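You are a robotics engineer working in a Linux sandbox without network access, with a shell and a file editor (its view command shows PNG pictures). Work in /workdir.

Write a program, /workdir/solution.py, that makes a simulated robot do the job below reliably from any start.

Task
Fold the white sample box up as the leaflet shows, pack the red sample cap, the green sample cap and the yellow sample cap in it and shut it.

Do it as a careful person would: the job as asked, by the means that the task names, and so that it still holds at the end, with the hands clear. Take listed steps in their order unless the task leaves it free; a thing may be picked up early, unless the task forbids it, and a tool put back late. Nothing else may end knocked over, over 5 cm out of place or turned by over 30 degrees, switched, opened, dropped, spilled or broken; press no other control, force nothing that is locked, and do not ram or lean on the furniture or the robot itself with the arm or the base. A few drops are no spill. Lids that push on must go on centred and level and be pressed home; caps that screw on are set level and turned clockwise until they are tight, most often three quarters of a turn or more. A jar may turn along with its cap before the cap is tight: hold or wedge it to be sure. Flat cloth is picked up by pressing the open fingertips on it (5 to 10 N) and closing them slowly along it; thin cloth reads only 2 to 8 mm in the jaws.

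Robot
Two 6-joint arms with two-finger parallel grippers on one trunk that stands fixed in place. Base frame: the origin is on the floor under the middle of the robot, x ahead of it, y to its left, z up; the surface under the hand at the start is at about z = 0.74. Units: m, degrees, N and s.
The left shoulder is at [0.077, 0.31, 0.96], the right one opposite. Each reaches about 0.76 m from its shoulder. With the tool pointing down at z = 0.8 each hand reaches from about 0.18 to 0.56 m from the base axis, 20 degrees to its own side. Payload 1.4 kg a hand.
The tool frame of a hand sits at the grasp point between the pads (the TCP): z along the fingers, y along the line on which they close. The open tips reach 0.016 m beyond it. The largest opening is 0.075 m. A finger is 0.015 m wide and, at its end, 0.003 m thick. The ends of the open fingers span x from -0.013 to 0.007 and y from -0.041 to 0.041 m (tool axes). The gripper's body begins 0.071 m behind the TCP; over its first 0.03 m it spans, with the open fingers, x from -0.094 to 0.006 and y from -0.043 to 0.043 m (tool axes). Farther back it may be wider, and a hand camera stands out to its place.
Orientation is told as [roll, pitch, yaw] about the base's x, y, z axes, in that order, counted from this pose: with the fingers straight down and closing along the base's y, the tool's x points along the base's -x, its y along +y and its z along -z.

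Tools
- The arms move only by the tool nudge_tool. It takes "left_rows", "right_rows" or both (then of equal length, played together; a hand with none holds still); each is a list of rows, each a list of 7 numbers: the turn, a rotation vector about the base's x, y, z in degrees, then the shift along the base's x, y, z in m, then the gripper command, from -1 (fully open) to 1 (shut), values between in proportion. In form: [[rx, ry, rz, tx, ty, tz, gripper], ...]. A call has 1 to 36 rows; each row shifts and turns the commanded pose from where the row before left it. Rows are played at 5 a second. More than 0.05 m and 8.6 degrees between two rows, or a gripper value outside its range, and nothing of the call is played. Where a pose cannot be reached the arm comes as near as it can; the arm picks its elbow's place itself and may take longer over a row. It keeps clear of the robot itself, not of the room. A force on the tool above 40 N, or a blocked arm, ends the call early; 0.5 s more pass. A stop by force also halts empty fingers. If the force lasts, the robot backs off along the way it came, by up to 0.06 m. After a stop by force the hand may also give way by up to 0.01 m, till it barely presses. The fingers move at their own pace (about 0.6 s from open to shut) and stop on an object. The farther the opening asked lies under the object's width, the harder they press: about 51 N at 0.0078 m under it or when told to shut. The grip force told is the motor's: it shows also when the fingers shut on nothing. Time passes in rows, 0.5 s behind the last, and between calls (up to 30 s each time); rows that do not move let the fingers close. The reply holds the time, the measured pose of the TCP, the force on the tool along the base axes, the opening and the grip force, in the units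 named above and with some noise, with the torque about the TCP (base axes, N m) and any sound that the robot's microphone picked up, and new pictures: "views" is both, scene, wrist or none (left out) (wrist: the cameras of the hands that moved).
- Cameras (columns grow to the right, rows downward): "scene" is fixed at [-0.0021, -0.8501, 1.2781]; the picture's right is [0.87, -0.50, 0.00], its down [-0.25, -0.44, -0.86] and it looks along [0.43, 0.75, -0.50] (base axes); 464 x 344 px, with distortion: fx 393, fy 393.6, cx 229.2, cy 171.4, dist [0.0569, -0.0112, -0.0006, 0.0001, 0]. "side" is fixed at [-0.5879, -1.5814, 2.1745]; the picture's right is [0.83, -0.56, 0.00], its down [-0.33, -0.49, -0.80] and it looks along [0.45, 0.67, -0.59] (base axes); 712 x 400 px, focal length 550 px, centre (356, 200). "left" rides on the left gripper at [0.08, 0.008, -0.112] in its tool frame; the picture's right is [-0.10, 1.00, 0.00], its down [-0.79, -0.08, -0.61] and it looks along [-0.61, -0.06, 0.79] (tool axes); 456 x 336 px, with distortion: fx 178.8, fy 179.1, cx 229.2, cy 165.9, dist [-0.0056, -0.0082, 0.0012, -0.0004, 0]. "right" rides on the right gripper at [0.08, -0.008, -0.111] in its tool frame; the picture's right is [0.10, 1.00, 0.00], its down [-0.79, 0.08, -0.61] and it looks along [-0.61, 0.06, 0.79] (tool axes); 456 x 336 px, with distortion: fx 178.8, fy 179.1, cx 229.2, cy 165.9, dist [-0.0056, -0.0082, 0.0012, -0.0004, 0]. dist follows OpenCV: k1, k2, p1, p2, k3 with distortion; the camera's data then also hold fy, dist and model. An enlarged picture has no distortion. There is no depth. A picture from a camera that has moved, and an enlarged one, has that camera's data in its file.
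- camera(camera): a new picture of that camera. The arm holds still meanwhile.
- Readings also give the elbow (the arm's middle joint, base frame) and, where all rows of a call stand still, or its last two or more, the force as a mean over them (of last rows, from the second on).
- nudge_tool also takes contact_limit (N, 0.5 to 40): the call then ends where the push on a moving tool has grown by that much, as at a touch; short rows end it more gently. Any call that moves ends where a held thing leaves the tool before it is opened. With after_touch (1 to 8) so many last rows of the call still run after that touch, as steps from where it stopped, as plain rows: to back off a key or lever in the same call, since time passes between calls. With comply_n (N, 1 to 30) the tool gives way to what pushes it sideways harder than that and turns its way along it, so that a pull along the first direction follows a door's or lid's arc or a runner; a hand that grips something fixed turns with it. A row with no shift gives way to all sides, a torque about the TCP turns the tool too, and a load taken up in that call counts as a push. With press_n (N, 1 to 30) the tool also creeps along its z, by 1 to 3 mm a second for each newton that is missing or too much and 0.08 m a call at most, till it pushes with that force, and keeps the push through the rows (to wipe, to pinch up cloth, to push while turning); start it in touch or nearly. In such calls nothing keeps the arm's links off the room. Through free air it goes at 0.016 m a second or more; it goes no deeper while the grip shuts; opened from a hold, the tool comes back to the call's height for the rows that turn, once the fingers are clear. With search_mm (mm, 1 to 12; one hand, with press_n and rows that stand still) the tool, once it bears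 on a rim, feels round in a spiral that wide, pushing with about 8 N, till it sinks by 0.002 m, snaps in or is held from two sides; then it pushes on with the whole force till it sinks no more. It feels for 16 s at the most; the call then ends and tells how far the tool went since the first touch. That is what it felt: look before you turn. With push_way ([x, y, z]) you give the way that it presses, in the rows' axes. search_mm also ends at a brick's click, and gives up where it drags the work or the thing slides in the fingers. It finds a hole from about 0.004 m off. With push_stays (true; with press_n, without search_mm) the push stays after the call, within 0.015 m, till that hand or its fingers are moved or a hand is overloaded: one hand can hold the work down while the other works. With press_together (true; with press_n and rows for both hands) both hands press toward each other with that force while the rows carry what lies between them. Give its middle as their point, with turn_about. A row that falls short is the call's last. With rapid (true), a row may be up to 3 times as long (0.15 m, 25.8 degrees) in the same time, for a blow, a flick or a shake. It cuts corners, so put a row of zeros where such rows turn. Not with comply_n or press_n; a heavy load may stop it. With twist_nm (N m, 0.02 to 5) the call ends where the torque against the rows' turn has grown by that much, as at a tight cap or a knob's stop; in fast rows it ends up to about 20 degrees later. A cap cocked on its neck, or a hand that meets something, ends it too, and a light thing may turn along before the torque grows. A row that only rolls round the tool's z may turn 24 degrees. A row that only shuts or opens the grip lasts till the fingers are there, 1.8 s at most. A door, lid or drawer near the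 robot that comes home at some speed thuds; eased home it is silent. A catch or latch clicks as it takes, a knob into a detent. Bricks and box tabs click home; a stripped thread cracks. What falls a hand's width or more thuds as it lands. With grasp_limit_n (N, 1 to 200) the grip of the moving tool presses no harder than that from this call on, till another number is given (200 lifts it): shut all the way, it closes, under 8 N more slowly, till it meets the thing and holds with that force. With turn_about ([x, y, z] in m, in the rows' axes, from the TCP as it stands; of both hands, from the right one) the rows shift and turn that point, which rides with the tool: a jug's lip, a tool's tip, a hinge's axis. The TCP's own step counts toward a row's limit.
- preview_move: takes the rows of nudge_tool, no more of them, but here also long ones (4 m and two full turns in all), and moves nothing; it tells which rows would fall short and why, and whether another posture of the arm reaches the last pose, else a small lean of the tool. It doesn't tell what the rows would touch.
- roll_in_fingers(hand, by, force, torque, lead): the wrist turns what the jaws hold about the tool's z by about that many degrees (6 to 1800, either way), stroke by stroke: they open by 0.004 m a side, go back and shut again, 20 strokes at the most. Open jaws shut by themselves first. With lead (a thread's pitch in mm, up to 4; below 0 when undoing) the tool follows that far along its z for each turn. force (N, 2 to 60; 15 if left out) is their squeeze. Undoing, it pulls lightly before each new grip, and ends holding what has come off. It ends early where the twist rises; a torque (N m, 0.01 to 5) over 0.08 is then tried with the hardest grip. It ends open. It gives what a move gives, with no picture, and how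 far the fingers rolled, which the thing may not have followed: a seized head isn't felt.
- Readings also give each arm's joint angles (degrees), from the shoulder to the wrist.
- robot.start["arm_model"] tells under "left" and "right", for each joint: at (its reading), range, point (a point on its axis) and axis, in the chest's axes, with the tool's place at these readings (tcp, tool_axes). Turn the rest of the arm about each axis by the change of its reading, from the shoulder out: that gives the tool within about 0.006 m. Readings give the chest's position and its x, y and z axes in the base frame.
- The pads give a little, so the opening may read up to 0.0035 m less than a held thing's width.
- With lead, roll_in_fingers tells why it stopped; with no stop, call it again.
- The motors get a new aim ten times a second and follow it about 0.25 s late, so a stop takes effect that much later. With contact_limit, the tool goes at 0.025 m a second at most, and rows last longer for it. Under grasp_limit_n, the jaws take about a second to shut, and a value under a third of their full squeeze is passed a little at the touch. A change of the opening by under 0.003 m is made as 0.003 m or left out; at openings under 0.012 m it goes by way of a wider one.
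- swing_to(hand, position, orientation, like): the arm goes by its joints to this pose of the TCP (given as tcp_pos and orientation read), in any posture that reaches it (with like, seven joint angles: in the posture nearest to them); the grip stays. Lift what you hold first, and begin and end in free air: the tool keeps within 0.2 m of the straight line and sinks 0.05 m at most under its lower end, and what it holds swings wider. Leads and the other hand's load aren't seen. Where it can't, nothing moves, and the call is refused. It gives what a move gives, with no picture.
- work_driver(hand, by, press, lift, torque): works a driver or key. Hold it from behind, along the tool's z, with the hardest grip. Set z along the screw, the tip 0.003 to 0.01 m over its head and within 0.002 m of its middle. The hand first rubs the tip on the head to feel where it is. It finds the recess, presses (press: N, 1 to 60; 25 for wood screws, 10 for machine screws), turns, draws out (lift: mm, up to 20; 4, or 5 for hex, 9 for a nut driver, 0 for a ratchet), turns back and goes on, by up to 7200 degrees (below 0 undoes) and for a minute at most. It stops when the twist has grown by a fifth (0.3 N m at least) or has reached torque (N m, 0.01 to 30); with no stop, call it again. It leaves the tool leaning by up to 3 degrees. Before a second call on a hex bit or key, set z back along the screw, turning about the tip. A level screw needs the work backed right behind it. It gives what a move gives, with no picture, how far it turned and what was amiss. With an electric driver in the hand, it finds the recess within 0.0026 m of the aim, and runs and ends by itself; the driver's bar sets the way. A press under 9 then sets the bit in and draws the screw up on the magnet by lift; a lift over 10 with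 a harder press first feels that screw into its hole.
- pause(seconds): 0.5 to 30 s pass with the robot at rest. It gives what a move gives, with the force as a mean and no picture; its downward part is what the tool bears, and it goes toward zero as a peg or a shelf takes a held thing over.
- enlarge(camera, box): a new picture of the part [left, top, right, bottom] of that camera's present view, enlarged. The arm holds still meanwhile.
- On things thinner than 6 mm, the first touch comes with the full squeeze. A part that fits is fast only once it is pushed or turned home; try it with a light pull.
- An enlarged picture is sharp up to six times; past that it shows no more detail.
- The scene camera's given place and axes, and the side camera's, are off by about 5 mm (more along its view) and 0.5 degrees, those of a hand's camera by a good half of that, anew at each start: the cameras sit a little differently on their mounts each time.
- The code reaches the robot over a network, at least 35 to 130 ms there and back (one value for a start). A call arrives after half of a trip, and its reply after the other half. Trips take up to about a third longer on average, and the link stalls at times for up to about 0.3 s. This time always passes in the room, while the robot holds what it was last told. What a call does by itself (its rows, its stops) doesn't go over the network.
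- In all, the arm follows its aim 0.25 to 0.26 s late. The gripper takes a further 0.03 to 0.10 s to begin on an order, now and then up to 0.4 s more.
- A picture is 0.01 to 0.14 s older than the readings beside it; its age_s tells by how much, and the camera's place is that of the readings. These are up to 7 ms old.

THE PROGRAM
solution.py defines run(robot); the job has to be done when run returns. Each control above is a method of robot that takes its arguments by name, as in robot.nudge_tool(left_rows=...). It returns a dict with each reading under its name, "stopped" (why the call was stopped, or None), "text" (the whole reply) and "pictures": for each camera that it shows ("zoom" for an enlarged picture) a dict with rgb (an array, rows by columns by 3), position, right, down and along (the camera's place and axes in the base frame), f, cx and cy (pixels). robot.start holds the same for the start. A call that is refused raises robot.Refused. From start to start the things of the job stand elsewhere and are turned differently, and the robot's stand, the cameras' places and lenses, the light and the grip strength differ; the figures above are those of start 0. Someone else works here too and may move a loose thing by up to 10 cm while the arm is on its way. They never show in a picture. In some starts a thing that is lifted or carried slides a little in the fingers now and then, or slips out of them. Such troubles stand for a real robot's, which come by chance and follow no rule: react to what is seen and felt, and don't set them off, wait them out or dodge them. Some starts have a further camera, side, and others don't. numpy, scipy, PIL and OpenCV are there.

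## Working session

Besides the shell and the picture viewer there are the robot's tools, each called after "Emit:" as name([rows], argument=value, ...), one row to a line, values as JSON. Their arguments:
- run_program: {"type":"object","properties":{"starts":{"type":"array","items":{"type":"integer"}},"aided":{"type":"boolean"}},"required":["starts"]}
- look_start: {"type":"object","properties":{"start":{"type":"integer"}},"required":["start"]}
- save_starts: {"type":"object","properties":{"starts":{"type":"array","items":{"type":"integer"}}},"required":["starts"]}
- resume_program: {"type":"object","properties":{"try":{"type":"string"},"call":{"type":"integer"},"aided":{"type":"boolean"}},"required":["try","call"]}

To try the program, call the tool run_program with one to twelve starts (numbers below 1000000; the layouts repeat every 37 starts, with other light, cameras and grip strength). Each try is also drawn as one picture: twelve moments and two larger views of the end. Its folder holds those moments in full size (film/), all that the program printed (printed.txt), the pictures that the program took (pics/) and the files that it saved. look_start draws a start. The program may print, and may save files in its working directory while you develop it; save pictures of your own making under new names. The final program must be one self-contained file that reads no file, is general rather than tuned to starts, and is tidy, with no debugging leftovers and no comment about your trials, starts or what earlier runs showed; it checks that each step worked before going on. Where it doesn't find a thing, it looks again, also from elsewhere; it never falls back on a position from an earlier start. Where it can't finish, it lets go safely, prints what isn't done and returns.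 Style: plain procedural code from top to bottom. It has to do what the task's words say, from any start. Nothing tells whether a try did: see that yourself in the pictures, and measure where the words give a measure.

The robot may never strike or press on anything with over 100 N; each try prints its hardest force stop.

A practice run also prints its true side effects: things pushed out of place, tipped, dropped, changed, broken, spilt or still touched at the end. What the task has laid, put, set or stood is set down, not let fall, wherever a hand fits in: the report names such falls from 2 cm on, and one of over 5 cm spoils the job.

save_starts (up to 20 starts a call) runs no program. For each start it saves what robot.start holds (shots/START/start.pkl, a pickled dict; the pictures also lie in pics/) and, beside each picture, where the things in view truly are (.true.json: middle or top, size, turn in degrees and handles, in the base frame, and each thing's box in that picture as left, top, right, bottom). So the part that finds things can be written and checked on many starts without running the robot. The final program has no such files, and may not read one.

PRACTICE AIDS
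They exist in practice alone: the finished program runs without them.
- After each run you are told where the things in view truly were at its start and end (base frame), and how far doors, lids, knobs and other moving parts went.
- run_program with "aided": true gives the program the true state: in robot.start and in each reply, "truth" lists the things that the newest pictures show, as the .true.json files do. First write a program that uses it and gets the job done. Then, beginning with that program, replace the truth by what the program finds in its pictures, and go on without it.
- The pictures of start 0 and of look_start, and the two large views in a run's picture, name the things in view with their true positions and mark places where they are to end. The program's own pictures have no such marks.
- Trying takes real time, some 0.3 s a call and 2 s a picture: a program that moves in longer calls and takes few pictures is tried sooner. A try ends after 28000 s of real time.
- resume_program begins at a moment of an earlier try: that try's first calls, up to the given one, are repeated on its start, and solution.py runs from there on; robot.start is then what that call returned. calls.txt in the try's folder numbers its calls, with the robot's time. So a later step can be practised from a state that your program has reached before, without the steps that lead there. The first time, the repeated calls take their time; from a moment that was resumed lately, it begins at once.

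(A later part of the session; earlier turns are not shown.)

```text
truly, parts that move: white sample box right side turns from 90 (shut) to 0 (open) degrees: 0 at the start, 0 to 160.4 on the way, 90.9 at the end; white sample box right back ear turns from 90 (shut) to 0 (open) degrees: 0 at the start, -76 to 172 on the way, 91 at the end; white sample box right front ear turns from 90 (shut) to 0 (open) degrees: -0 at the start, -76.1 to 172 on the way, 89.6 at the end; white sample box back wall turns from 90 (shut) to 0 (open) degrees: -0 at the start, -2.1 to 90.6 on the way, 87.6 at the end; white sample box front wall turns from 90 (shut) to 0 (open) degrees: -0 at the start, -0.4 to 90.7 on the way, 89.5 at the end; white sample box wall top turns from 90 (shut) to 0 (open) degrees: -0 at the start, -0.1 to 97.4 on the way, 80.9 at the end; white sample box left side turns from 90 (shut) to 0 (open) degrees: 0 at the start, 0 to 160.3 on the way, 90.2 at the end; white sample box right lid wing turns from 90 (shut) to 0 (open) degrees: 0 at the start, 0 to 166.6 on the way, 96.9 at the end
17@437 x2
#512 Trouble before a wing is up: the left hand is held up
21@478 x2
#583 Trouble before a wing is up: stopped in row 7 (right hand): the arm was blocked (hand on something outside); the commanded pose is
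22@557 x2
The box is folded, packed and shut.
calls 732 clock 1138.1

start 230: the program ran to its end; ended at 1042 s after 671 calls; force stops 0; side effects: none; picture: runs/155_start230/film.png
truly, at the start (base frame, m): white sample box middle [0.467, -0.224, 0.741], turned 171.0 degrees; red sample cap middle [0.521, 0.021, 0.753], turned 100.0 degrees; white sample box inside top [0.467, -0.225, 0.743], turned 171.0 degrees; green sample cap middle [0.68, 0.039, 0.753], turned 168.0 degrees; yellow sample cap middle [0.361, 0.164, 0.753], turned -64.0 degrees; white sample box right side middle [0.356, -0.206, 0.741], turned to 0.0 degrees (shut 90.0, open 0.0); purple paste jar middle [0.335, 0.245, 0.759], turned -90.0 degrees; white sample box right back ear middle [0.338, -0.321, 0.741], turned to 0.0 degrees (shut 90.0, open 0.0); white sample box right front ear middle [0.375, -0.09, 0.741], turned to -0.0 degrees (shut 90.0, open 0.0); white sample box back wall middle [0.449, -0.339, 0.741], turned to -0.0 degrees (shut 90.0, open 0.0); white sample box inner wall middle [0.494, -0.051, 0.741], turned to 0.0 degrees (shut 90.0, open 0.0); white sample box front wall middle [0.485, -0.108, 0.741], turned to -0.0 degrees (shut 90.0, open 0.0); white sample box wall top middle [0.49, -0.079, 0.741], turned to -0.0 degrees (shut 90.0, open 0.0); white sample box right lid wing middle [0.33, -0.437, 0.741], turned to 0.0 degrees (shut 90.0, open 0.0); white sample box left side middle [0.578, -0.241, 0.741], turned to 0.0 degrees (shut 90.0, open 0.0); white sample box lid middle [0.431, -0.45, 0.741], turned to 0.0 degrees (shut 90.0, open 0.0)
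truly, at the end (base frame, m): white sample box middle [0.38, 0.006, 0.741], turned -177.0 degrees; red sample cap middle [0.378, -0.039, 0.756], turned 136.0 degrees; white sample box inside top [0.38, 0.004, 0.743], turned -177.0 degrees; green sample cap middle [0.416, 0.027, 0.756], turned -56.0 degrees; yellow sample cap middle [0.345, 0.022, 0.756], turned -94.0 degrees; white sample box wall top middle [0.376, 0.094, 0.793], turned to 85.1 degrees (shut 90.0, open 0.0); white sample box right front ear middle [0.319, 0.091, 0.767], turned to 89.6 degrees (shut 90.0, open 0.0); white sample box right side middle [0.294, 0.001, 0.767], turned to 90.5 degrees (shut 90.0, open 0.0); white sample box right lid wing middle [0.3, -0.003, 0.769], turned to 94.9 degrees (shut 90.0, open 0.0); white sample box lid middle [0.381, -0.001, 0.789], turned to 94.5 degrees (shut 90.0, open 0.0); white sample box inner wall middle [0.376, 0.09, 0.768], turned to 94.1 degrees (shut 90.0, open 0.0); white sample box front wall middle [0.376, 0.097, 0.767], turned to 89.5 degrees (shut 90.0, open 0.0); white sample box lid flap middle [0.376, 0.086, 0.765], turned to 85.3 degrees (shut 90.0, open 0.0); white sample box left front ear middle [0.433, 0.097, 0.767], turned to 89.6 degrees (shut 90.0, open 0.0); white sample box right back ear middle [0.327, -0.086, 0.767], turned to 89.5 degrees (shut 90.0, open 0.0); white sample box left lid wing middle [0.461, 0.005, 0.769], turned to 94.7 degrees (shut 90.0, open 0.0)
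truly, parts that move: white sample box right side turns from 90 (shut) to 0 (open) degrees: 0 at the start, 0 to 161.1 on the way, 90.5 at the end; white sample box right back ear turns from 90 (shut) to 0 (open) degrees: 0 at the start, -78.8 to 172 on the way, 89.5 at the end; white sample box right front ear turns from 90 (shut) to 0 (open) degrees: -0 at the start, -78.9 to 172 on the way, 89.6 at the end; white sample box back wall turns from 90 (shut) to 0 (open) degrees: -0 at the start, -2.1 to 90.5 on the way, 87.7 at the end; white sample box inner wall turns from 90 (shut) to 0 (open) degrees: 0 at the start, -0.2 to 109.7 on the way, 94.1 at the end; white sample box front wall turns from 90 (shut) to 0 (open) degrees: -0 at the start, -0.2 to 90.6 on the way, 89.5 at the end; white sample box wall top turns from 90 (shut) to 0 (open) degrees: -0 at the start, -0 to 97.8 on the way, 85.1 at the end; white sample box right lid wing turns from 90 (shut) to 0 (open) degrees: 0 at the start, 0 to 171.8 on the way, 94.9 at the end
16@401 x2
The box is folded, packed and shut.
calls 671 clock 1042.2

start 231: the program ran to its end; ended at 1027 s after 648 calls; force stops 0; side effects: none; picture: runs/155_start231/film.png
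truly, at the start (base frame, m): white sample box middle [0.493, -0.125, 0.741], turned -146.0 degrees; red sample cap middle [0.397, 0.161, 0.753], turned -136.0 degrees; white sample box inside top [0.494, -0.126, 0.743], turned -146.0 degrees; green sample cap middle [0.533, 0.175, 0.753], turned 26.0 degrees; yellow sample cap middle [0.643, 0.245, 0.753], turned -93.0 degrees; white sample box right front ear middle [0.335, -0.089, 0.741], turned to -0.0 degrees (shut 90.0, open 0.0); white sample box right side middle [0.4, -0.187, 0.741], turned to 0.0 degrees (shut 90.0, open 0.0); white sample box front wall middle [0.428, -0.027, 0.741], turned to -0.0 degrees (shut 90.0, open 0.0); white sample box wall top middle [0.412, -0.003, 0.741], turned to -0.0 degrees (shut 90.0, open 0.0); white sample box inner wall middle [0.397, 0.021, 0.741], turned to 0.0 degrees (shut 90.0, open 0.0); white sample box right back ear middle [0.465, -0.284, 0.741], turned to 0.0 degrees (shut 90.0, open 0.0); purple paste jar middle [0.385, 0.345, 0.759], turned -90.0 degrees; white sample box left front ear middle [0.521, 0.035, 0.741], turned to -0.0 degrees (shut 90.0, open 0.0); white sample box back wall middle [0.558, -0.222, 0.741], turned to -0.0 degrees (shut 90.0, open 0.0); white sample box left side middle [0.587, -0.062, 0.741], turned to 0.0 degrees (shut 90.0, open 0.0); white sample box left back ear middle [0.651, -0.16, 0.741], turned to 0.0 degrees (shut 90.0, open 0.0)
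truly, at the end (base frame, m): white sample box middle [0.414, 0.045, 0.741], turned 179.0 degrees; red sample cap middle [0.411, 0.002, 0.756], turned 151.0 degrees; white sample box inside top [0.414, 0.043, 0.743], turned 179.0 degrees; green sample cap middle [0.378, 0.067, 0.756], turned 7.0 degrees; yellow sample cap middle [0.447, 0.066, 0.756], turned -85.0 degrees; white sample box wall top middle [0.416, 0.133, 0.793], turned to 84.3 degrees (shut 90.0, open 0.0); white sample box right front ear middle [0.359, 0.134, 0.767], turned to 89.6 degrees (shut 90.0, open 0.0); white sample box right lid wing middle [0.334, 0.042, 0.771], turned to 94.9 degrees (shut 90.0, open 0.0); white sample box right side middle [0.328, 0.046, 0.767], turned to 90.8 degrees (shut 90.0, open 0.0); white sample box lid middle [0.414, 0.038, 0.791], turned to 93.2 degrees (shut 90.0, open 0.0); white sample box lid flap middle [0.415, 0.125, 0.769], turned to 86.5 degrees (shut 90.0, open 0.0); white sample box inner wall middle [0.416, 0.129, 0.768], turned to 94.8 degrees (shut 90.0, open 0.0); white sample box front wall middle [0.416, 0.136, 0.767], turned to 89.5 degrees (shut 90.0, open 0.0); white sample box left front ear middle [0.473, 0.132, 0.767], turned to 89.6 degrees (shut 90.0, open 0.0); white sample box right back ear middle [0.355, -0.042, 0.767], turned to 91.1 degrees (shut 90.0, open 0.0); white sample box left lid wing middle [0.494, 0.039, 0.771], turned to 94.2 degrees (shut 90.0, open 0.0)
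truly, parts that move: white sample box right front ear turns from 90 (shut) to 0 (open) degrees: -0 at the start, -78.9 to 172 on the way, 89.6 at the end; white sample box right side turns from 90 (shut) to 0 (open) degrees: 0 at the start, 0 to 161.3 on the way, 90.8 at the end; white sample box front wall turns from 90 (shut) to 0 (open) degrees: -0 at the start, -0.1 to 90.7 on the way, 89.5 at the end; white sample box wall top turns from 90 (shut) to 0 (open) degrees: -0 at the start, -0 to 97.9 on the way, 84.3 at the end; white sample box inner wall turns from 90 (shut) to 0 (open) degrees: 0 at the start, 0 to 106.1 on the way, 94.8 at the end; white sample box right back ear turns from 90 (shut) to 0 (open) degrees: 0 at the start, -78.9 to 172 on the way, 91.1 at the end; white sample box left front ear turns from 90 (shut) to 0 (open) degrees: -0 at the start, -78.3 to 170.3 on the way, 89.6 at the end; white sample box back wall turns from 90 (shut) to 0 (open) degrees: -0 at the start, -2.2 to 90.6 on the way, 87.7 at the end
17@419 x2
The box is folded, packed and shut.
calls 648 clock 1026.5

start 232: the program ran to its end; ended at 1097 s after 701 calls; force stops 0; side effects: none; picture: runs/155_start232/film.png
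truly, at the start (base frame, m): white sample box middle [0.423, -0.248, 0.741], turned 152.0 degrees; red sample cap middle [0.329, 0.058, 0.753], turned 109.0 degrees; white sample box inside top [0.422, -0.249, 0.743], turned 152.0 degrees; green sample cap middle [0.379, 0.154, 0.753], turned 171.0 degrees; yellow sample cap middle [0.273, 0.165, 0.753], turned -21.0 degrees; white sample box back wall middle [0.368, -0.351, 0.741], turned to -0.0 degrees (shut 90.0, open 0.0); white sample box right side middle [0.324, -0.195, 0.741], turned to 0.0 degrees (shut 90.0, open 0.0); white sample box right back ear middle [0.269, -0.298, 0.741], turned to 0.0 degrees (shut 90.0, open 0.0); purple paste jar middle [0.285, 0.245, 0.759], turned -90.0 degrees; white sample box left side middle [0.522, -0.301, 0.741], turned to 0.0 degrees (shut 90.0, open 0.0); white sample box left back ear middle [0.467, -0.404, 0.741], turned to 0.0 degrees (shut 90.0, open 0.0); white sample box front wall middle [0.479, -0.144, 0.741], turned to -0.0 degrees (shut 90.0, open 0.0); white sample box right front ear middle [0.38, -0.091, 0.741], turned to -0.0 degrees (shut 90.0, open 0.0); white sample box lid middle [0.315, -0.45, 0.741], turned to 0.0 degrees (shut 90.0, open 0.0); white sample box wall top middle [0.492, -0.119, 0.741], turned to -0.0 degrees (shut 90.0, open 0.0); white sample box right lid wing middle [0.223, -0.405, 0.741], turned to 0.0 degrees (shut 90.0, open 0.0)
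truly, at the end (base frame, m): white sample box middle [0.402, 0.008, 0.741], turned -180.0 degrees; red sample cap middle [0.404, -0.035, 0.756], turned -175.0 degrees; green sample cap middle [0.437, 0.029, 0.756], turned -93.0 degrees; yellow sample cap middle [0.368, 0.026, 0.756], turned 5.0 degrees; white sample box wall top middle [0.402, 0.096, 0.793], turned to 83.1 degrees (shut 90.0, open 0.0); white sample box right front ear middle [0.345, 0.096, 0.767], turned to 89.6 degrees (shut 90.0, open 0.0); white sample box right lid wing middle [0.322, 0.003, 0.771], turned to 95.5 degrees (shut 90.0, open 0.0); white sample box right side middle [0.316, 0.007, 0.767], turned to 90.3 degrees (shut 90.0, open 0.0); white sample box lid flap middle [0.402, 0.088, 0.769], turned to 86.5 degrees (shut 90.0, open 0.0); white sample box inner wall middle [0.402, 0.092, 0.768], turned to 96.1 degrees (shut 90.0, open 0.0); white sample box lid middle [0.402, 0.001, 0.791], turned to 93.3 degrees (shut 90.0, open 0.0); white sample box front wall middle [0.402, 0.099, 0.767], turned to 89.5 degrees (shut 90.0, open 0.0); white sample box left front ear middle [0.459, 0.096, 0.767], turned to 89.6 degrees (shut 90.0, open 0.0); white sample box right back ear middle [0.344, -0.08, 0.767], turned to 90.7 degrees (shut 90.0, open 0.0); purple paste jar middle [0.285, 0.245, 0.759], turned -90.0 degrees; white sample box left lid wing middle [0.484, 0.004, 0.771], turned to 91.1 degrees (shut 90.0, open 0.0)
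truly, parts that move: white sample box back wall turns from 90 (shut) to 0 (open) degrees: -0 at the start, -2.2 to 90.6 on the way, 87.7 at the end; white sample box right side turns from 90 (shut) to 0 (open) degrees: 0 at the start, 0 to 160.9 on the way, 90.3 at the end; white sample box right back ear turns from 90 (shut) to 0 (open) degrees: 0 at the start, -78 to 172 on the way, 90.7 at the end; white sample box left side turns from 90 (shut) to 0 (open) degrees: 0 at the start, 0 to 160.6 on the way, 90.3 at the end; white sample box left back ear turns from 90 (shut) to 0 (open) degrees: 0 at the start, -77 to 163 on the way, 89.5 at the end; white sample box front wall turns from 90 (shut) to 0 (open) degrees: -0 at the start, -1 to 90.7 on the way, 89.5 at the end; white sample box right front ear turns from 90 (shut) to 0 (open) degrees: -0 at the start, -78.1 to 172 on the way, 89.6 at the end; white sample box lid turns from 90 (shut) to 0 (open) degrees: 0 at the start, -1.1 to 93.3 on the way, 93.3 at the end
10@308 x2
The box is folded, packed and shut.
calls 701 clock 1097.5

start 233: the program ran to its end; ended at 988 s after 636 calls; force stops 0; side effects: none; picture: runs/155_start233/film.png
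truly, at the start (base frame, m): white sample box middle [0.484, -0.158, 0.741], turned -157.0 degrees; red sample cap middle [0.483, 0.157, 0.753], turned -175.0 degrees; white sample box inside top [0.485, -0.159, 0.743], turned -157.0 degrees; green sample cap middle [0.437, 0.251, 0.753], turned -176.0 degrees; yellow sample cap middle [0.593, 0.143, 0.753], turned 74.0 degrees; white sample box right front ear middle [0.335, -0.094, 0.741], turned to -0.0 degrees (shut 90.0, open 0.0); white sample box right side middle [0.381, -0.202, 0.741], turned to 0.0 degrees (shut 90.0, open 0.0); white paste jar middle [0.385, 0.515, 0.759], turned -90.0 degrees; white sample box front wall middle [0.438, -0.05, 0.741], turned to -0.0 degrees (shut 90.0, open 0.0); white sample box wall top middle [0.426, -0.023, 0.741], turned to -0.0 degrees (shut 90.0, open 0.0); white sample box inner wall middle [0.415, 0.003, 0.741], turned to 0.0 degrees (shut 90.0, open 0.0); purple paste jar middle [0.385, 0.345, 0.759], turned -90.0 degrees; white sample box right back ear middle [0.428, -0.309, 0.741], turned to 0.0 degrees (shut 90.0, open 0.0); white sample box back wall middle [0.531, -0.265, 0.741], turned to -0.0 degrees (shut 90.0, open 0.0); white sample box left front ear middle [0.54, -0.005, 0.741], turned to -0.0 degrees (shut 90.0, open 0.0); white sample box left side middle [0.587, -0.113, 0.741], turned to 0.0 degrees (shut 90.0, open 0.0)
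truly, at the end (base frame, m): white sample box middle [0.42, 0.029, 0.741], turned 177.0 degrees; red sample cap middle [0.417, -0.018, 0.756], turned 106.0 degrees; white sample box inside top [0.42, 0.027, 0.743], turned 177.0 degrees; yellow sample cap middle [0.455, 0.048, 0.756], turned 112.0 degrees; white sample box wall top middle [0.424, 0.117, 0.793], turned to 83.3 degrees (shut 90.0, open 0.0); white sample box right front ear middle [0.367, 0.119, 0.767], turned to 89.6 degrees (shut 90.0, open 0.0); white sample box right lid wing middle [0.34, 0.028, 0.772], turned to 96.4 degrees (shut 90.0, open 0.0); white sample box right side middle [0.334, 0.032, 0.767], turned to 90.3 degrees (shut 90.0, open 0.0); white sample box lid middle [0.42, 0.022, 0.792], turned to 92.7 degrees (shut 90.0, open 0.0); white sample box lid flap middle [0.424, 0.109, 0.77], turned to 87.0 degrees (shut 90.0, open 0.0); white sample box inner wall middle [0.424, 0.113, 0.768], turned to 95.9 degrees (shut 90.0, open 0.0); white sample box front wall middle [0.424, 0.12, 0.767], turned to 89.5 degrees (shut 90.0, open 0.0); white sample box left front ear middle [0.481, 0.114, 0.767], turned to 89.6 degrees (shut 90.0, open 0.0); white sample box right back ear middle [0.358, -0.056, 0.767], turned to 90.9 degrees (shut 90.0, open 0.0); white sample box left lid wing middle [0.5, 0.021, 0.772], turned to 95.8 degrees (shut 90.0, open 0.0); white sample box left side middle [0.506, 0.025, 0.767], turned to 90.3 degrees (shut 90.0, open 0.0)
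truly, parts that move: white sample box right front ear turns from 90 (shut) to 0 (open) degrees: -0 at the start, -78.9 to 172 on the way, 89.6 at the end; white sample box right side turns from 90 (shut) to 0 (open) degrees: 0 at the start, 0 to 161.2 on the way, 90.3 at the end; white sample box front wall turns from 90 (shut) to 0 (open) degrees: -0 at the start, -0.1 to 90.7 on the way, 89.5 at the end; white sample box wall top turns from 90 (shut) to 0 (open) degrees: -0 at the start, -0.1 to 97.7 on the way, 83.3 at the end; white sample box inner wall turns from 90 (shut) to 0 (open) degrees: 0 at the start, 0 to 108.2 on the way, 95.9 at the end; white sample box right back ear turns from 90 (shut) to 0 (open) degrees: 0 at the start, -78.9 to 172 on the way, 90.9 at the end; white sample box back wall turns from 90 (shut) to 0 (open) degrees: -0 at the start, -2.2 to 90.5 on the way, 87.7 at the end; white sample box left front ear turns from 90 (shut) to 0 (open) degrees: -0 at the start, -78.9 to 171.9 on the way, 89.6 at the end
10@259 x2
The box is folded, packed and shut.
calls 636 clock 988.4
```

```bash
cd /workdir && grep -n "release(" src/*.py && wc -l src/*.py && cat dev/build.py
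```

```text
src/b_move.py:210:    release(h)
src/b_move.py:232:    release(h)
src/b_move.py:261:def release(h):
src/d_table.py:172:        release(h)
src/e_fold.py:128:    release('right')
src/e_fold.py:155:        release('right')
  182 src/a_base.py
  281 src/b_move.py
  534 src/c_see.py
  384 src/d_table.py
  354 src/e_fold.py
  215 src/f_lid.py
   90 src/z_run.py
 2040 total
"""build.py [final] | [last=N] [from=RUN:STEP|RUN:vCALL] [quiet] [extra=file]"""
import sys,glob,pickle
src=''.join(open(f).read() for f in sorted(glob.glob('/workdir/src/*.py')))
A=dict((a.split('=')+[1])[:2] for a in sys.argv[1:])
if 'final' not in A:
    run,step=A.get('from',':0').split(':')
    if run:
        run=glob.glob('/workdir/runs/'+(run.replace('.','_start') if '.' in run else run+'*'))[0].split('/')[-1]
        if step[0]=='v': print('resume',run,'call',step[1:]); step='-'+step[1:]
        else: print('resume',run,'call',pickle.load(open('/workdir/runs/%s/ck.pkl'%run,'rb'))[int(step)]['n'])
    src+='\nFROM_RUN,FROM_STEP,LAST_STEP,VERBOSE=%r,%s,%s,%s\n'%(run,step,A.get('last',99),'quiet' not in A)+open('/workdir/dev/hook.py').read()
    if 'extra' in A: src+=open(A['extra']).read()
compile(src,'solution.py','exec'); open('/workdir/solution.py','w').write(src)
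```

```bash
cd /workdir && cat src/a_base.py src/b_move.py
```

```text
"""Fold the mailer box as its leaflet shows, pack the three sample caps and shut the lid.

Lengths are in mm, angles in degrees and forces in N. The box frame has its origin under the middle of the box's
floor, y toward the lid and z up. The hand cameras fit a hinged model of the card to each picture; that gives the
box's place, its fold angles and the errors of the arms' readings. The arms are soft, so a wanted force is made by
commanding the pose that the joints' springs need for it.
"""
import re
from collections import namedtuple
from types import SimpleNamespace

import cv2
import numpy as np
from numpy.linalg import inv, norm
from scipy.spatial.transform import Rotation

HANDS = ('left', 'right')
X, Y, Z = np.eye(3)
TIP = 16 * Z
TABLE_Z = 740
POINTING_DOWN = np.diag([-1., 1, -1])
JOINTS = [0, 1, 3, 4, 5, 6]
STIFFNESS = np.array([80, 80, 80, 10, 10, 10]) * 1000.
MOST_LEAN = 54
CAP_RADIUS, CAP_HEIGHT = 29, 26
COLOURS = ('red', 'green', 'yellow')

S = SimpleNamespace()


class Mishap(Exception):
    """A move went wrong; the step can be tried again."""


class Failed(Exception):
    """The job can't be finished."""


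# ---------------------------------------------------------------- geometry

def rot(v):
    return Rotation.from_rotvec(np.radians(np.asarray(v, float))).as_matrix()


def rotvec(R):
    return np.degrees(Rotation.from_matrix(R[:3, :3]).as_rotvec())


def frame(R=np.eye(3), p=(0, 0, 0)):
    T = np.eye(4)
    T[:3, :3], T[:3, 3] = R, p
    return T


def twist(x):
    return frame(rot(x[3:6]), x[:3])


def turn_about(point, v):
    R = rot(v)
    return frame(R, point - R @ point)


def flat_frame(x, y, yaw, z=TABLE_Z):
    return frame(rot(yaw * Z), (x, y, z))


def apply(T, P):
    return np.asarray(P, float) @ T[:3, :3].T + T[:3, 3]


def vec(x=0, y=0, z=0):
    return np.array([x, y, z], float)


def unit(v):
    return v / np.maximum(norm(v, axis=-1, keepdims=True), 1e-9)


def cos_sin(a):
    return np.cos(np.radians(a)), np.sin(np.radians(a))


def wrap(a):
    return (a + 180) % 360 - 180


def other(h):
    return 'left' if h == 'right' else 'right'


# ---------------------------------------------------------------- the arms and their errors

def read_pose(h):
    R = Rotation.from_euler('xyz', S.reading[h + '_orientation'], degrees=True).as_matrix()
    return frame(R @ POINTING_DOWN, np.array(S.reading[h + '_tcp_pos']) * 1000)


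def read_joints(h):
    return np.array(S.reading[h + '_joint angles'])[JOINTS]


def opening(h):
    return S.reading[h + '_gripper_width'] * 1000


def nearest_rotation(A):
    U, _, V = np.linalg.svd(A)
    return U @ V


def arm_model(start, h):
    m = start['arm_model'][h]
    chest = frame(nearest_rotation(np.array(start['chest axes']).T), np.array(start['chest position']) * 1000)
    tool = chest @ frame(nearest_rotation(np.array(m['tool_axes']).T), np.array(m['tcp']) * 1000)
    return SimpleNamespace(at=np.array(m['at'])[JOINTS], range=np.array(m['range'])[JOINTS], tool=tool,
                           points=apply(chest, np.array(m['point'])[JOINTS] * 1000),
                           axes=unit(np.array(m['axis'])[JOINTS] @ chest[:3, :3].T))


def forward(h, q):
    """The tool's pose, and a point and the axis of each joint."""
    m = S.arm[h]
    T, points, axes = np.eye(4), np.zeros((6, 3)), np.zeros((6, 3))
    for i, R in enumerate(rot(m.axes * (q - m.at)[:, None])):
        points[i], axes[i] = apply(T, m.points[i]), T[:3, :3] @ m.axes[i]
        T = T @ frame(R, m.points[i] - R @ m.points[i])
    return T @ m.tool, points, axes


def inverse(h, T):
    """Joint angles for a pose, and by how much they miss it."""
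    m = S.arm[h]
    d = T[:3, 3] - m.points[0]
    q = np.array([np.degrees(np.arctan2(d[1], d[0])) * m.axes[0, 2], 45, 85, 40, 90, 0])
    for _ in range(50):
        now, points, axes = forward(h, q)
        e = np.r_[T[:3, 3] - now[:3, 3], 200 * np.radians(rotvec(T @ inv(now)))]
        if norm(e) < 0.05:
            break
        J = np.c_[np.cross(axes, now[:3, 3] - points), 200 * axes].T
        dq = np.degrees(np.linalg.solve(J.T @ J + 10 * np.eye(6), J.T @ e))
        q = np.clip(q + dq * min(1, 20 / np.abs(dq).max()), *m.range.T)
    return q, norm(e)


# The estimate holds the box's x, y, yaw and z, and for each arm: joint offsets, joint scale errors, the error of
# its base, and what is left over at the hand in its present posture.
ARM_PART = {'left': slice(4, 28), 'right': slice(28, 52)}
ARM_SPREAD = np.array([1, 1, 1.5, 2, 2, 3] + [0.5] * 6 + [2.5, 2.5, 2.5, 0.4, 1, 0.3] + [1.2] * 3 + [0.4] * 3)


def box_frame(x=None):
    return flat_frame(*(S.estimate if x is None else x)[:4])


def true_pose(h, T, q, x=None):
    e = (S.estimate if x is None else x)[ARM_PART[h]]
    base = frame(p=S.arm[h].points[0])
    return (base @ twist(e[12:18]) @ inv(base) @ forward(h, q + e[:6] + e[6:12] * np.radians(q))[0]
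            @ inv(forward(h, q)[0]) @ T @ twist(e[18:]))


def hand_in_box(h):
    return inv(box_frame()) @ true_pose(h, read_pose(h), read_joints(h))


def where(h, at=TIP):
    return apply(hand_in_box(h), at)


def hand_parts(w):
    """Convex parts of a hand in its tool frame: the fingers, then the body."""
    tip = [(7, 0, 16), (-6, 0, 16), (7, 3, 16), (-6, 3, 16)]
    middle = [(7, 0, -12), (7, 8, -12), (-32, 0, -12), (-32, 8, -12)]
    root = [(7, 0, -64), (7, 29, -64), (-96, 0, -55), (-96, 12, -55)]
    fingers = [(np.array(p, float) + w / 2 * Y) * [1, s, 1] for p in (tip + middle, middle + root) for s in (1, -1)]
    return fingers + [np.array([(x, y, z) for x in (8, -96) for y in (-46, 46) for z in (-60, -150)], float)]


CAMERA_BODY = np.array([(x, y, z) for x in (68, 110) for y in (-24, 24) for z in (-102, -140)], float)

# ---------------------------------------------------------------- motion

# An aim puts the tool's point `at` on P with the orientation R (box frame), the jaws at w, pushing with F.
Aim = namedtuple('Aim', 'P R w F at', defaults=(0, vec(), TIP))


def pointing(camera, *leans):
    """Fingers down with the camera toward that azimuth of the box; then the body leans toward (x, y), pair by pair."""
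    R = rot((camera + 180) * Z) @ POINTING_DOWN
    for x, y in leans:
        R = rot((-y, x, 0)) @ R
    return R


def fingertip(R, toward, w):
    """The tip of the finger that lies toward the given direction."""
    return TIP + np.sign(R[:, 1] @ toward) * w / 2 * Y


def shifted(a, d):
    return a._replace(P=a.P + d, F=vec())


def wanted_pose(a):
    return box_frame() @ frame(a.R, a.P - a.R @ a.at)


def in_reach(h, a, elbow=33):
    T = wanted_pose(a)
    q, miss = inverse(h, T @ inv(true_pose(h, T, inverse(h, T)[0])) @ T)
    return miss < 1 and q[2] > elbow and np.abs(q[:, None] - S.arm[h].range).min() > 4


def trunk_gap(a):
    """How far the hand and its camera keep off the plate that carries the arms."""
    P = apply(wanted_pose(a), np.vstack(hand_parts(75) + [CAMERA_BODY]))
    return np.hypot(np.maximum(P[:, 0] - 150, 0), np.maximum(P[:, 2] - 860, 0)).min()


def eased(h, a, also=(), most=30):
    """The aim's orientation, leant toward the shoulder as far as the reach asks."""
    d = unit((apply(inv(box_frame()), S.arm[h].points[0]) - a.P) * [1, 1, 0])
    for lean in np.arange(0, most + 1, 3):
        R = rot(lean * np.cross(Z, d)) @ a.R
        if all(in_reach(h, a._replace(P=P, R=R)) for P in (a.P, *also)):
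            break
    return R


def springs(h, q, a):
    """The joints' deflection that makes an aim's force, and the share of it at which the arm isn't taken for blocked."""
    now, points, axes = forward(h, q)
    J = np.cross(axes, apply(now, a.at) - points)
    give = J @ box_frame()[:3, :3] @ a.F / STIFFNESS
    return np.degrees(give), 68 / max(norm(give @ J) - 2.7 * norm(a.F), 68)


def unstretched(h, T, at):
    """The elbow must keep off its stop, so the hand leans about its point `at` toward the shoulder, or else falls short."""
    P = apply(T, at)
    inward = unit((S.arm[h].points[0] - P) * [1, 1, 0])
    spare = np.clip(MOST_LEAN + 1 - np.degrees(np.arccos(np.clip(-T[2, 2], -1, 1))), 0, 20)
    for more in range(36):
        nearer = frame(p=max(more - spare, 0) * inward) @ turn_about(P, min(more, spare) * np.cross(Z, inward)) @ T
        q, miss = inverse(h, nearer)
        if q[2] > (25 if miss < 1 else 45):
            break
    return nearer


def command(h, a):
    """The pose to command for an aim, and the jaws' opening."""
    T = wanted_pose(a)
    q, _ = inverse(h, T)
    give, share = springs(h, q, a)
    T = forward(h, q + share * give)[0] @ inv(forward(h, q)[0]) @ T @ inv(true_pose(h, T, q)) @ T
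    return unstretched(h, frame(p=S.bias[h][:3]) @ turn_about(apply(T, a.at), S.bias[h][3:]) @ T, a.at), a.w


def call(name, **arguments):
    try:
        reply = getattr(S.robot, name)(**arguments)
    except S.robot.Refused as refusal:
        raise Mishap(str(refusal))
    if 'left_tcp_pos' in reply:
        S.reading = reply
    S.clicked |= any('click' in str(v) for k, v in reply.items() if 'sound' in k or 'heard' in k)
    return reply


def part_way(A, B, t):
    return frame(rot(t * rotvec(B @ inv(A))) @ A[:3, :3], A[:3, 3] + t * (B - A)[:3, 3])


def steps_to(h, goals, step, turn):
    out, last = [], S.sent[h][0]
    for T, w in goals:
        n = max(1, int(np.ceil(max(norm((T - last)[:3, 3]) / step, norm(rotvec(T @ inv(last))) / turn) - 1e-6)))
        out += [(part_way(last, T, i / n), w) for i in range(1, n + 1)]
        last = T
    return out


def row_between(A, B, w):
    return [float(v) for v in (*rotvec(B @ inv(A)), *(B - A)[:3, 3] / 1000, np.clip(1 - w / 37.5, -1, 1))]


def play(goals, step=20, turn=8, wait=0, **options):
    """Send commanded poses as rows, the hands in step. A row that falls short ends its call; the rest is sent anew."""
    paths = {h: steps_to(h, G, step, turn) for h, G in goals.items()}
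    n = max(map(len, paths.values())) + wait
    paths = {h: path + path[-1:] * (n - len(path)) for h, path in paths.items()}
    for _ in range(n // 36 + 4):
        poses = {h: [S.sent[h]] + steps_to(h, path[:36], 49, 8.5)[:36] for h, path in paths.items()}
        count = max(map(len, poses.values())) - 1
        poses = {h: P + P[-1:] * (count + 1 - len(P)) for h, P in poses.items()}
        rows = {h + '_rows': [row_between(A, B, w) for (A, _), (B, w) in zip(P, P[1:])] for h, P in poses.items()}
        reply = call('nudge_tool', **rows, **options)
        short = {h: re.search(r'row (\d+):.*?short by ([\d.]+) m and ([\d.]+)', str(v)) for h in paths
                 for k, v in reply.items() if k.startswith(h + ' hand out of reach')}
        count = min([count] + [int(m[1]) for m in short.values() if m])
        for h, P in poses.items():
            (A, _), (B, w) = P[count - 1:count + 1]
            if short.get(h):
                missed = (1000 * float(short[h][2]) + 3 * float(short[h][3])) / (
                    norm((B - A)[:3, 3]) + 3 * norm(rotvec(B @ inv(A))) + 0.1)
                B = part_way(B, A, min(missed, 1))
            S.sent[h] = B, w
            S.lost[h] |= bool(short.get(h))
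        if reply.get('stopped'):
            for h in HANDS:
                if h in paths or h in reply['stopped']:
                    S.sent[h], S.lost[h] = (read_pose(h), S.sent[h][1]), True
            raise Mishap(reply['stopped'])
        paths = {h: path[count:] for h, path in paths.items()}
        if not any(paths.values()):
            return
    raise Mishap('an arm cannot get to where it is wanted')


def take_stock(h):
    """In free air a hand stands where it was sent. Where the sum of its rows is in doubt, it is sent there by its joints."""
    T, (sent, w) = read_pose(h), S.sent[h]
    if S.lost[h] or norm((T - sent)[:3, 3]) > 9 or norm(rotvec(T @ inv(sent))) > 3:
        angles = Rotation.from_matrix(sent[:3, :3] @ POINTING_DOWN).as_euler('xyz', degrees=True)
        S.sent[h] = T, w
        if norm((T - sent)[:3, 3]) > 45:
            raise Mishap('the %s hand is held up' % h)
        reply = call('swing_to', hand=h, position=(sent[:3, 3] / 1000).tolist(), orientation=angles.tolist(),
                     like=list(S.reading[h + '_joint angles']))
        if reply.get('stopped'):
            raise Mishap(reply['stopped'])
        S.sent[h], S.lost[h] = (sent, w), False


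def move(h, *aims, steady=True, **options):
    """Move one hand through its aims. A hand that holds the box down answers the push, and the box follows it."""
    goals, o = {h: [command(h, a) for a in aims]}, other(h)
    if S.holding[o] and steady:
        goals[o] = [holding_command(o, -0.8 * aims[-1].F)]
    play(goals, **options)
    if S.holding[o]:
        now = apply(box_frame(), where(o))
        S.estimate[:2] += (now - S.held_at)[:2]
        S.held_at = now


def learn(h, a, gain=1., most=60):
    """Take the hand's lag behind an aim into its later commands."""
    T, B = hand_in_box(h), box_frame()[:3, :3]
    e = a.P - apply(T, a.at)
    S.bias[h] = S.bias[h] + gain * np.r_[B @ e, B @ rotvec(a.R @ T[:3, :3].T)]
    S.bias[h][:3] *= min(1, most / max(norm(S.bias[h][:3]), 1e-6))
    S.bias[h][3:] = np.clip(S.bias[h][3:], -12, 12)
    return norm(e)


def forget(h):
    S.bias[h] = np.zeros(6)


def settle(h, a, times=2, step=15):
    for i in range(times):
        move(h, a, step=step, wait=1)
        miss = learn(h, a, 0.7 if i else 1)
        if miss > 25:
            raise Mishap('the %s hand is held up' % h)
        if miss < 1.5:
            break


def trace(h, aims, gain=0.7, most=40, limit=28, times=1):
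    """Go from aim to aim against a load. While the hand lags far behind one, it pushes harder, up to so many times."""
    for a in aims:
        for _ in range(times):
            move(h, a, step=15, turn=5, wait=1)
            miss = learn(h, a, gain, most)
            if miss > limit:
                raise Mishap('the %s hand is held up' % h)
            if miss < 8:
                break


def lowest(T):
    return apply(T, np.vstack(hand_parts(40) + [CAMERA_BODY]))[:, 2].min() - S.estimate[3]


def travel(h, a, clear=75):
    """Go through free air by the joints, with the hand kept above everything on the table."""
    release(h)
    forget(h)
    start, (goal, w) = S.sent[h][0], command(h, a)
    q0, q1 = inverse(h, start)[0], inverse(h, goal)[0]
    wrists = forward(h, q0)[1][3], forward(h, q1)[1][3]
    n = int(max(np.abs(q1 - q0).max() / 7, norm((goal - start)[:3, 3]) / 35)) + 1
    path = [start]
    for t in np.arange(1, n) / n:
        T, points, _ = forward(h, q0 + t * (q1 - q0))
        path.append(frame(p=(1 - t) * wrists[0] + t * wrists[1] - points[3]) @ T)
    path = [unstretched(h, frame(p=max(0, clear - lowest(T)) * Z) @ T, TIP) for T in path + [goal]]
    play({h: [(T, w) for T in path + [goal]]}, step=40, turn=8.4, wait=1)
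    take_stock(h)


def from_table(P, R):
    """An aim given in the robot's base frame, with heights above the table."""
    B = inv(box_frame())
    return Aim(apply(B, P + S.estimate[3] * Z), B[:3, :3] @ R)


def park(h, clear=75):
    release(h)
    a = from_table(vec(280, 380 if h == 'left' else -380, 200), POINTING_DOWN)
    if norm(where(h) - a.P) > 30:
        travel(h, a._replace(w=75), clear)


def holding_command(h, side=vec()):
    q, _ = inverse(h, wanted_pose(S.holding[h]))
    for share in np.arange(1, 0.3, -0.05):
        a = S.holding[h]._replace(F=side * [1, 1, 0] + share * S.holding[h].F)
        if springs(h, q, a)[1] == 1:
            break
    return command(h, a)


def hold(h, P, R, force=18):
    """Press the card down on the table with the shut fingertips."""
    if S.holding[h] and norm(S.holding[h].P - P) < 1:
        return
    a = Aim(P, eased(h, Aim(P, R), [P + 70 * Z]), F=-force * Z)
    travel(h, shifted(a, 70 * Z))
    look(h)
    move(h, shifted(a, 8 * Z), step=25)
    move(h, a._replace(F=-2 * Z), step=4, wait=1)
    S.holding[h] = a
    play({h: [holding_command(h)]}, step=25, wait=1)
    S.held_at = apply(box_frame(), where(h))


def release(h):
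    a, S.holding[h] = S.holding[h], None
    if a:
        move(h, shifted(a, 0), shifted(a, 85 * Z), step=25)


def back_off():
    """Stop pushing, let go, and lift both hands straight up. A lid that was being moved may spring upright."""
    S.holding = dict.fromkeys(HANDS)
    clear = 245 if 'lid' in S.unknown else 90
    for h in HANDS:
        T, w = read_pose(h), opening(h)
        if w > 1 and S.reading[h + '_grasp_force'] > 3:
            w = min(75, w + 18)
        forget(h)
        try:
            play({h: [(T, w)]}, step=30, wait=3, grasp_limit_n=200)
            play({h: [(unstretched(h, frame(p=max(0, clear - lowest(T)) * Z) @ T, TIP), w)]}, step=15, wait=1)
        except Mishap as trouble:
            print('While backing off:', trouble)
```

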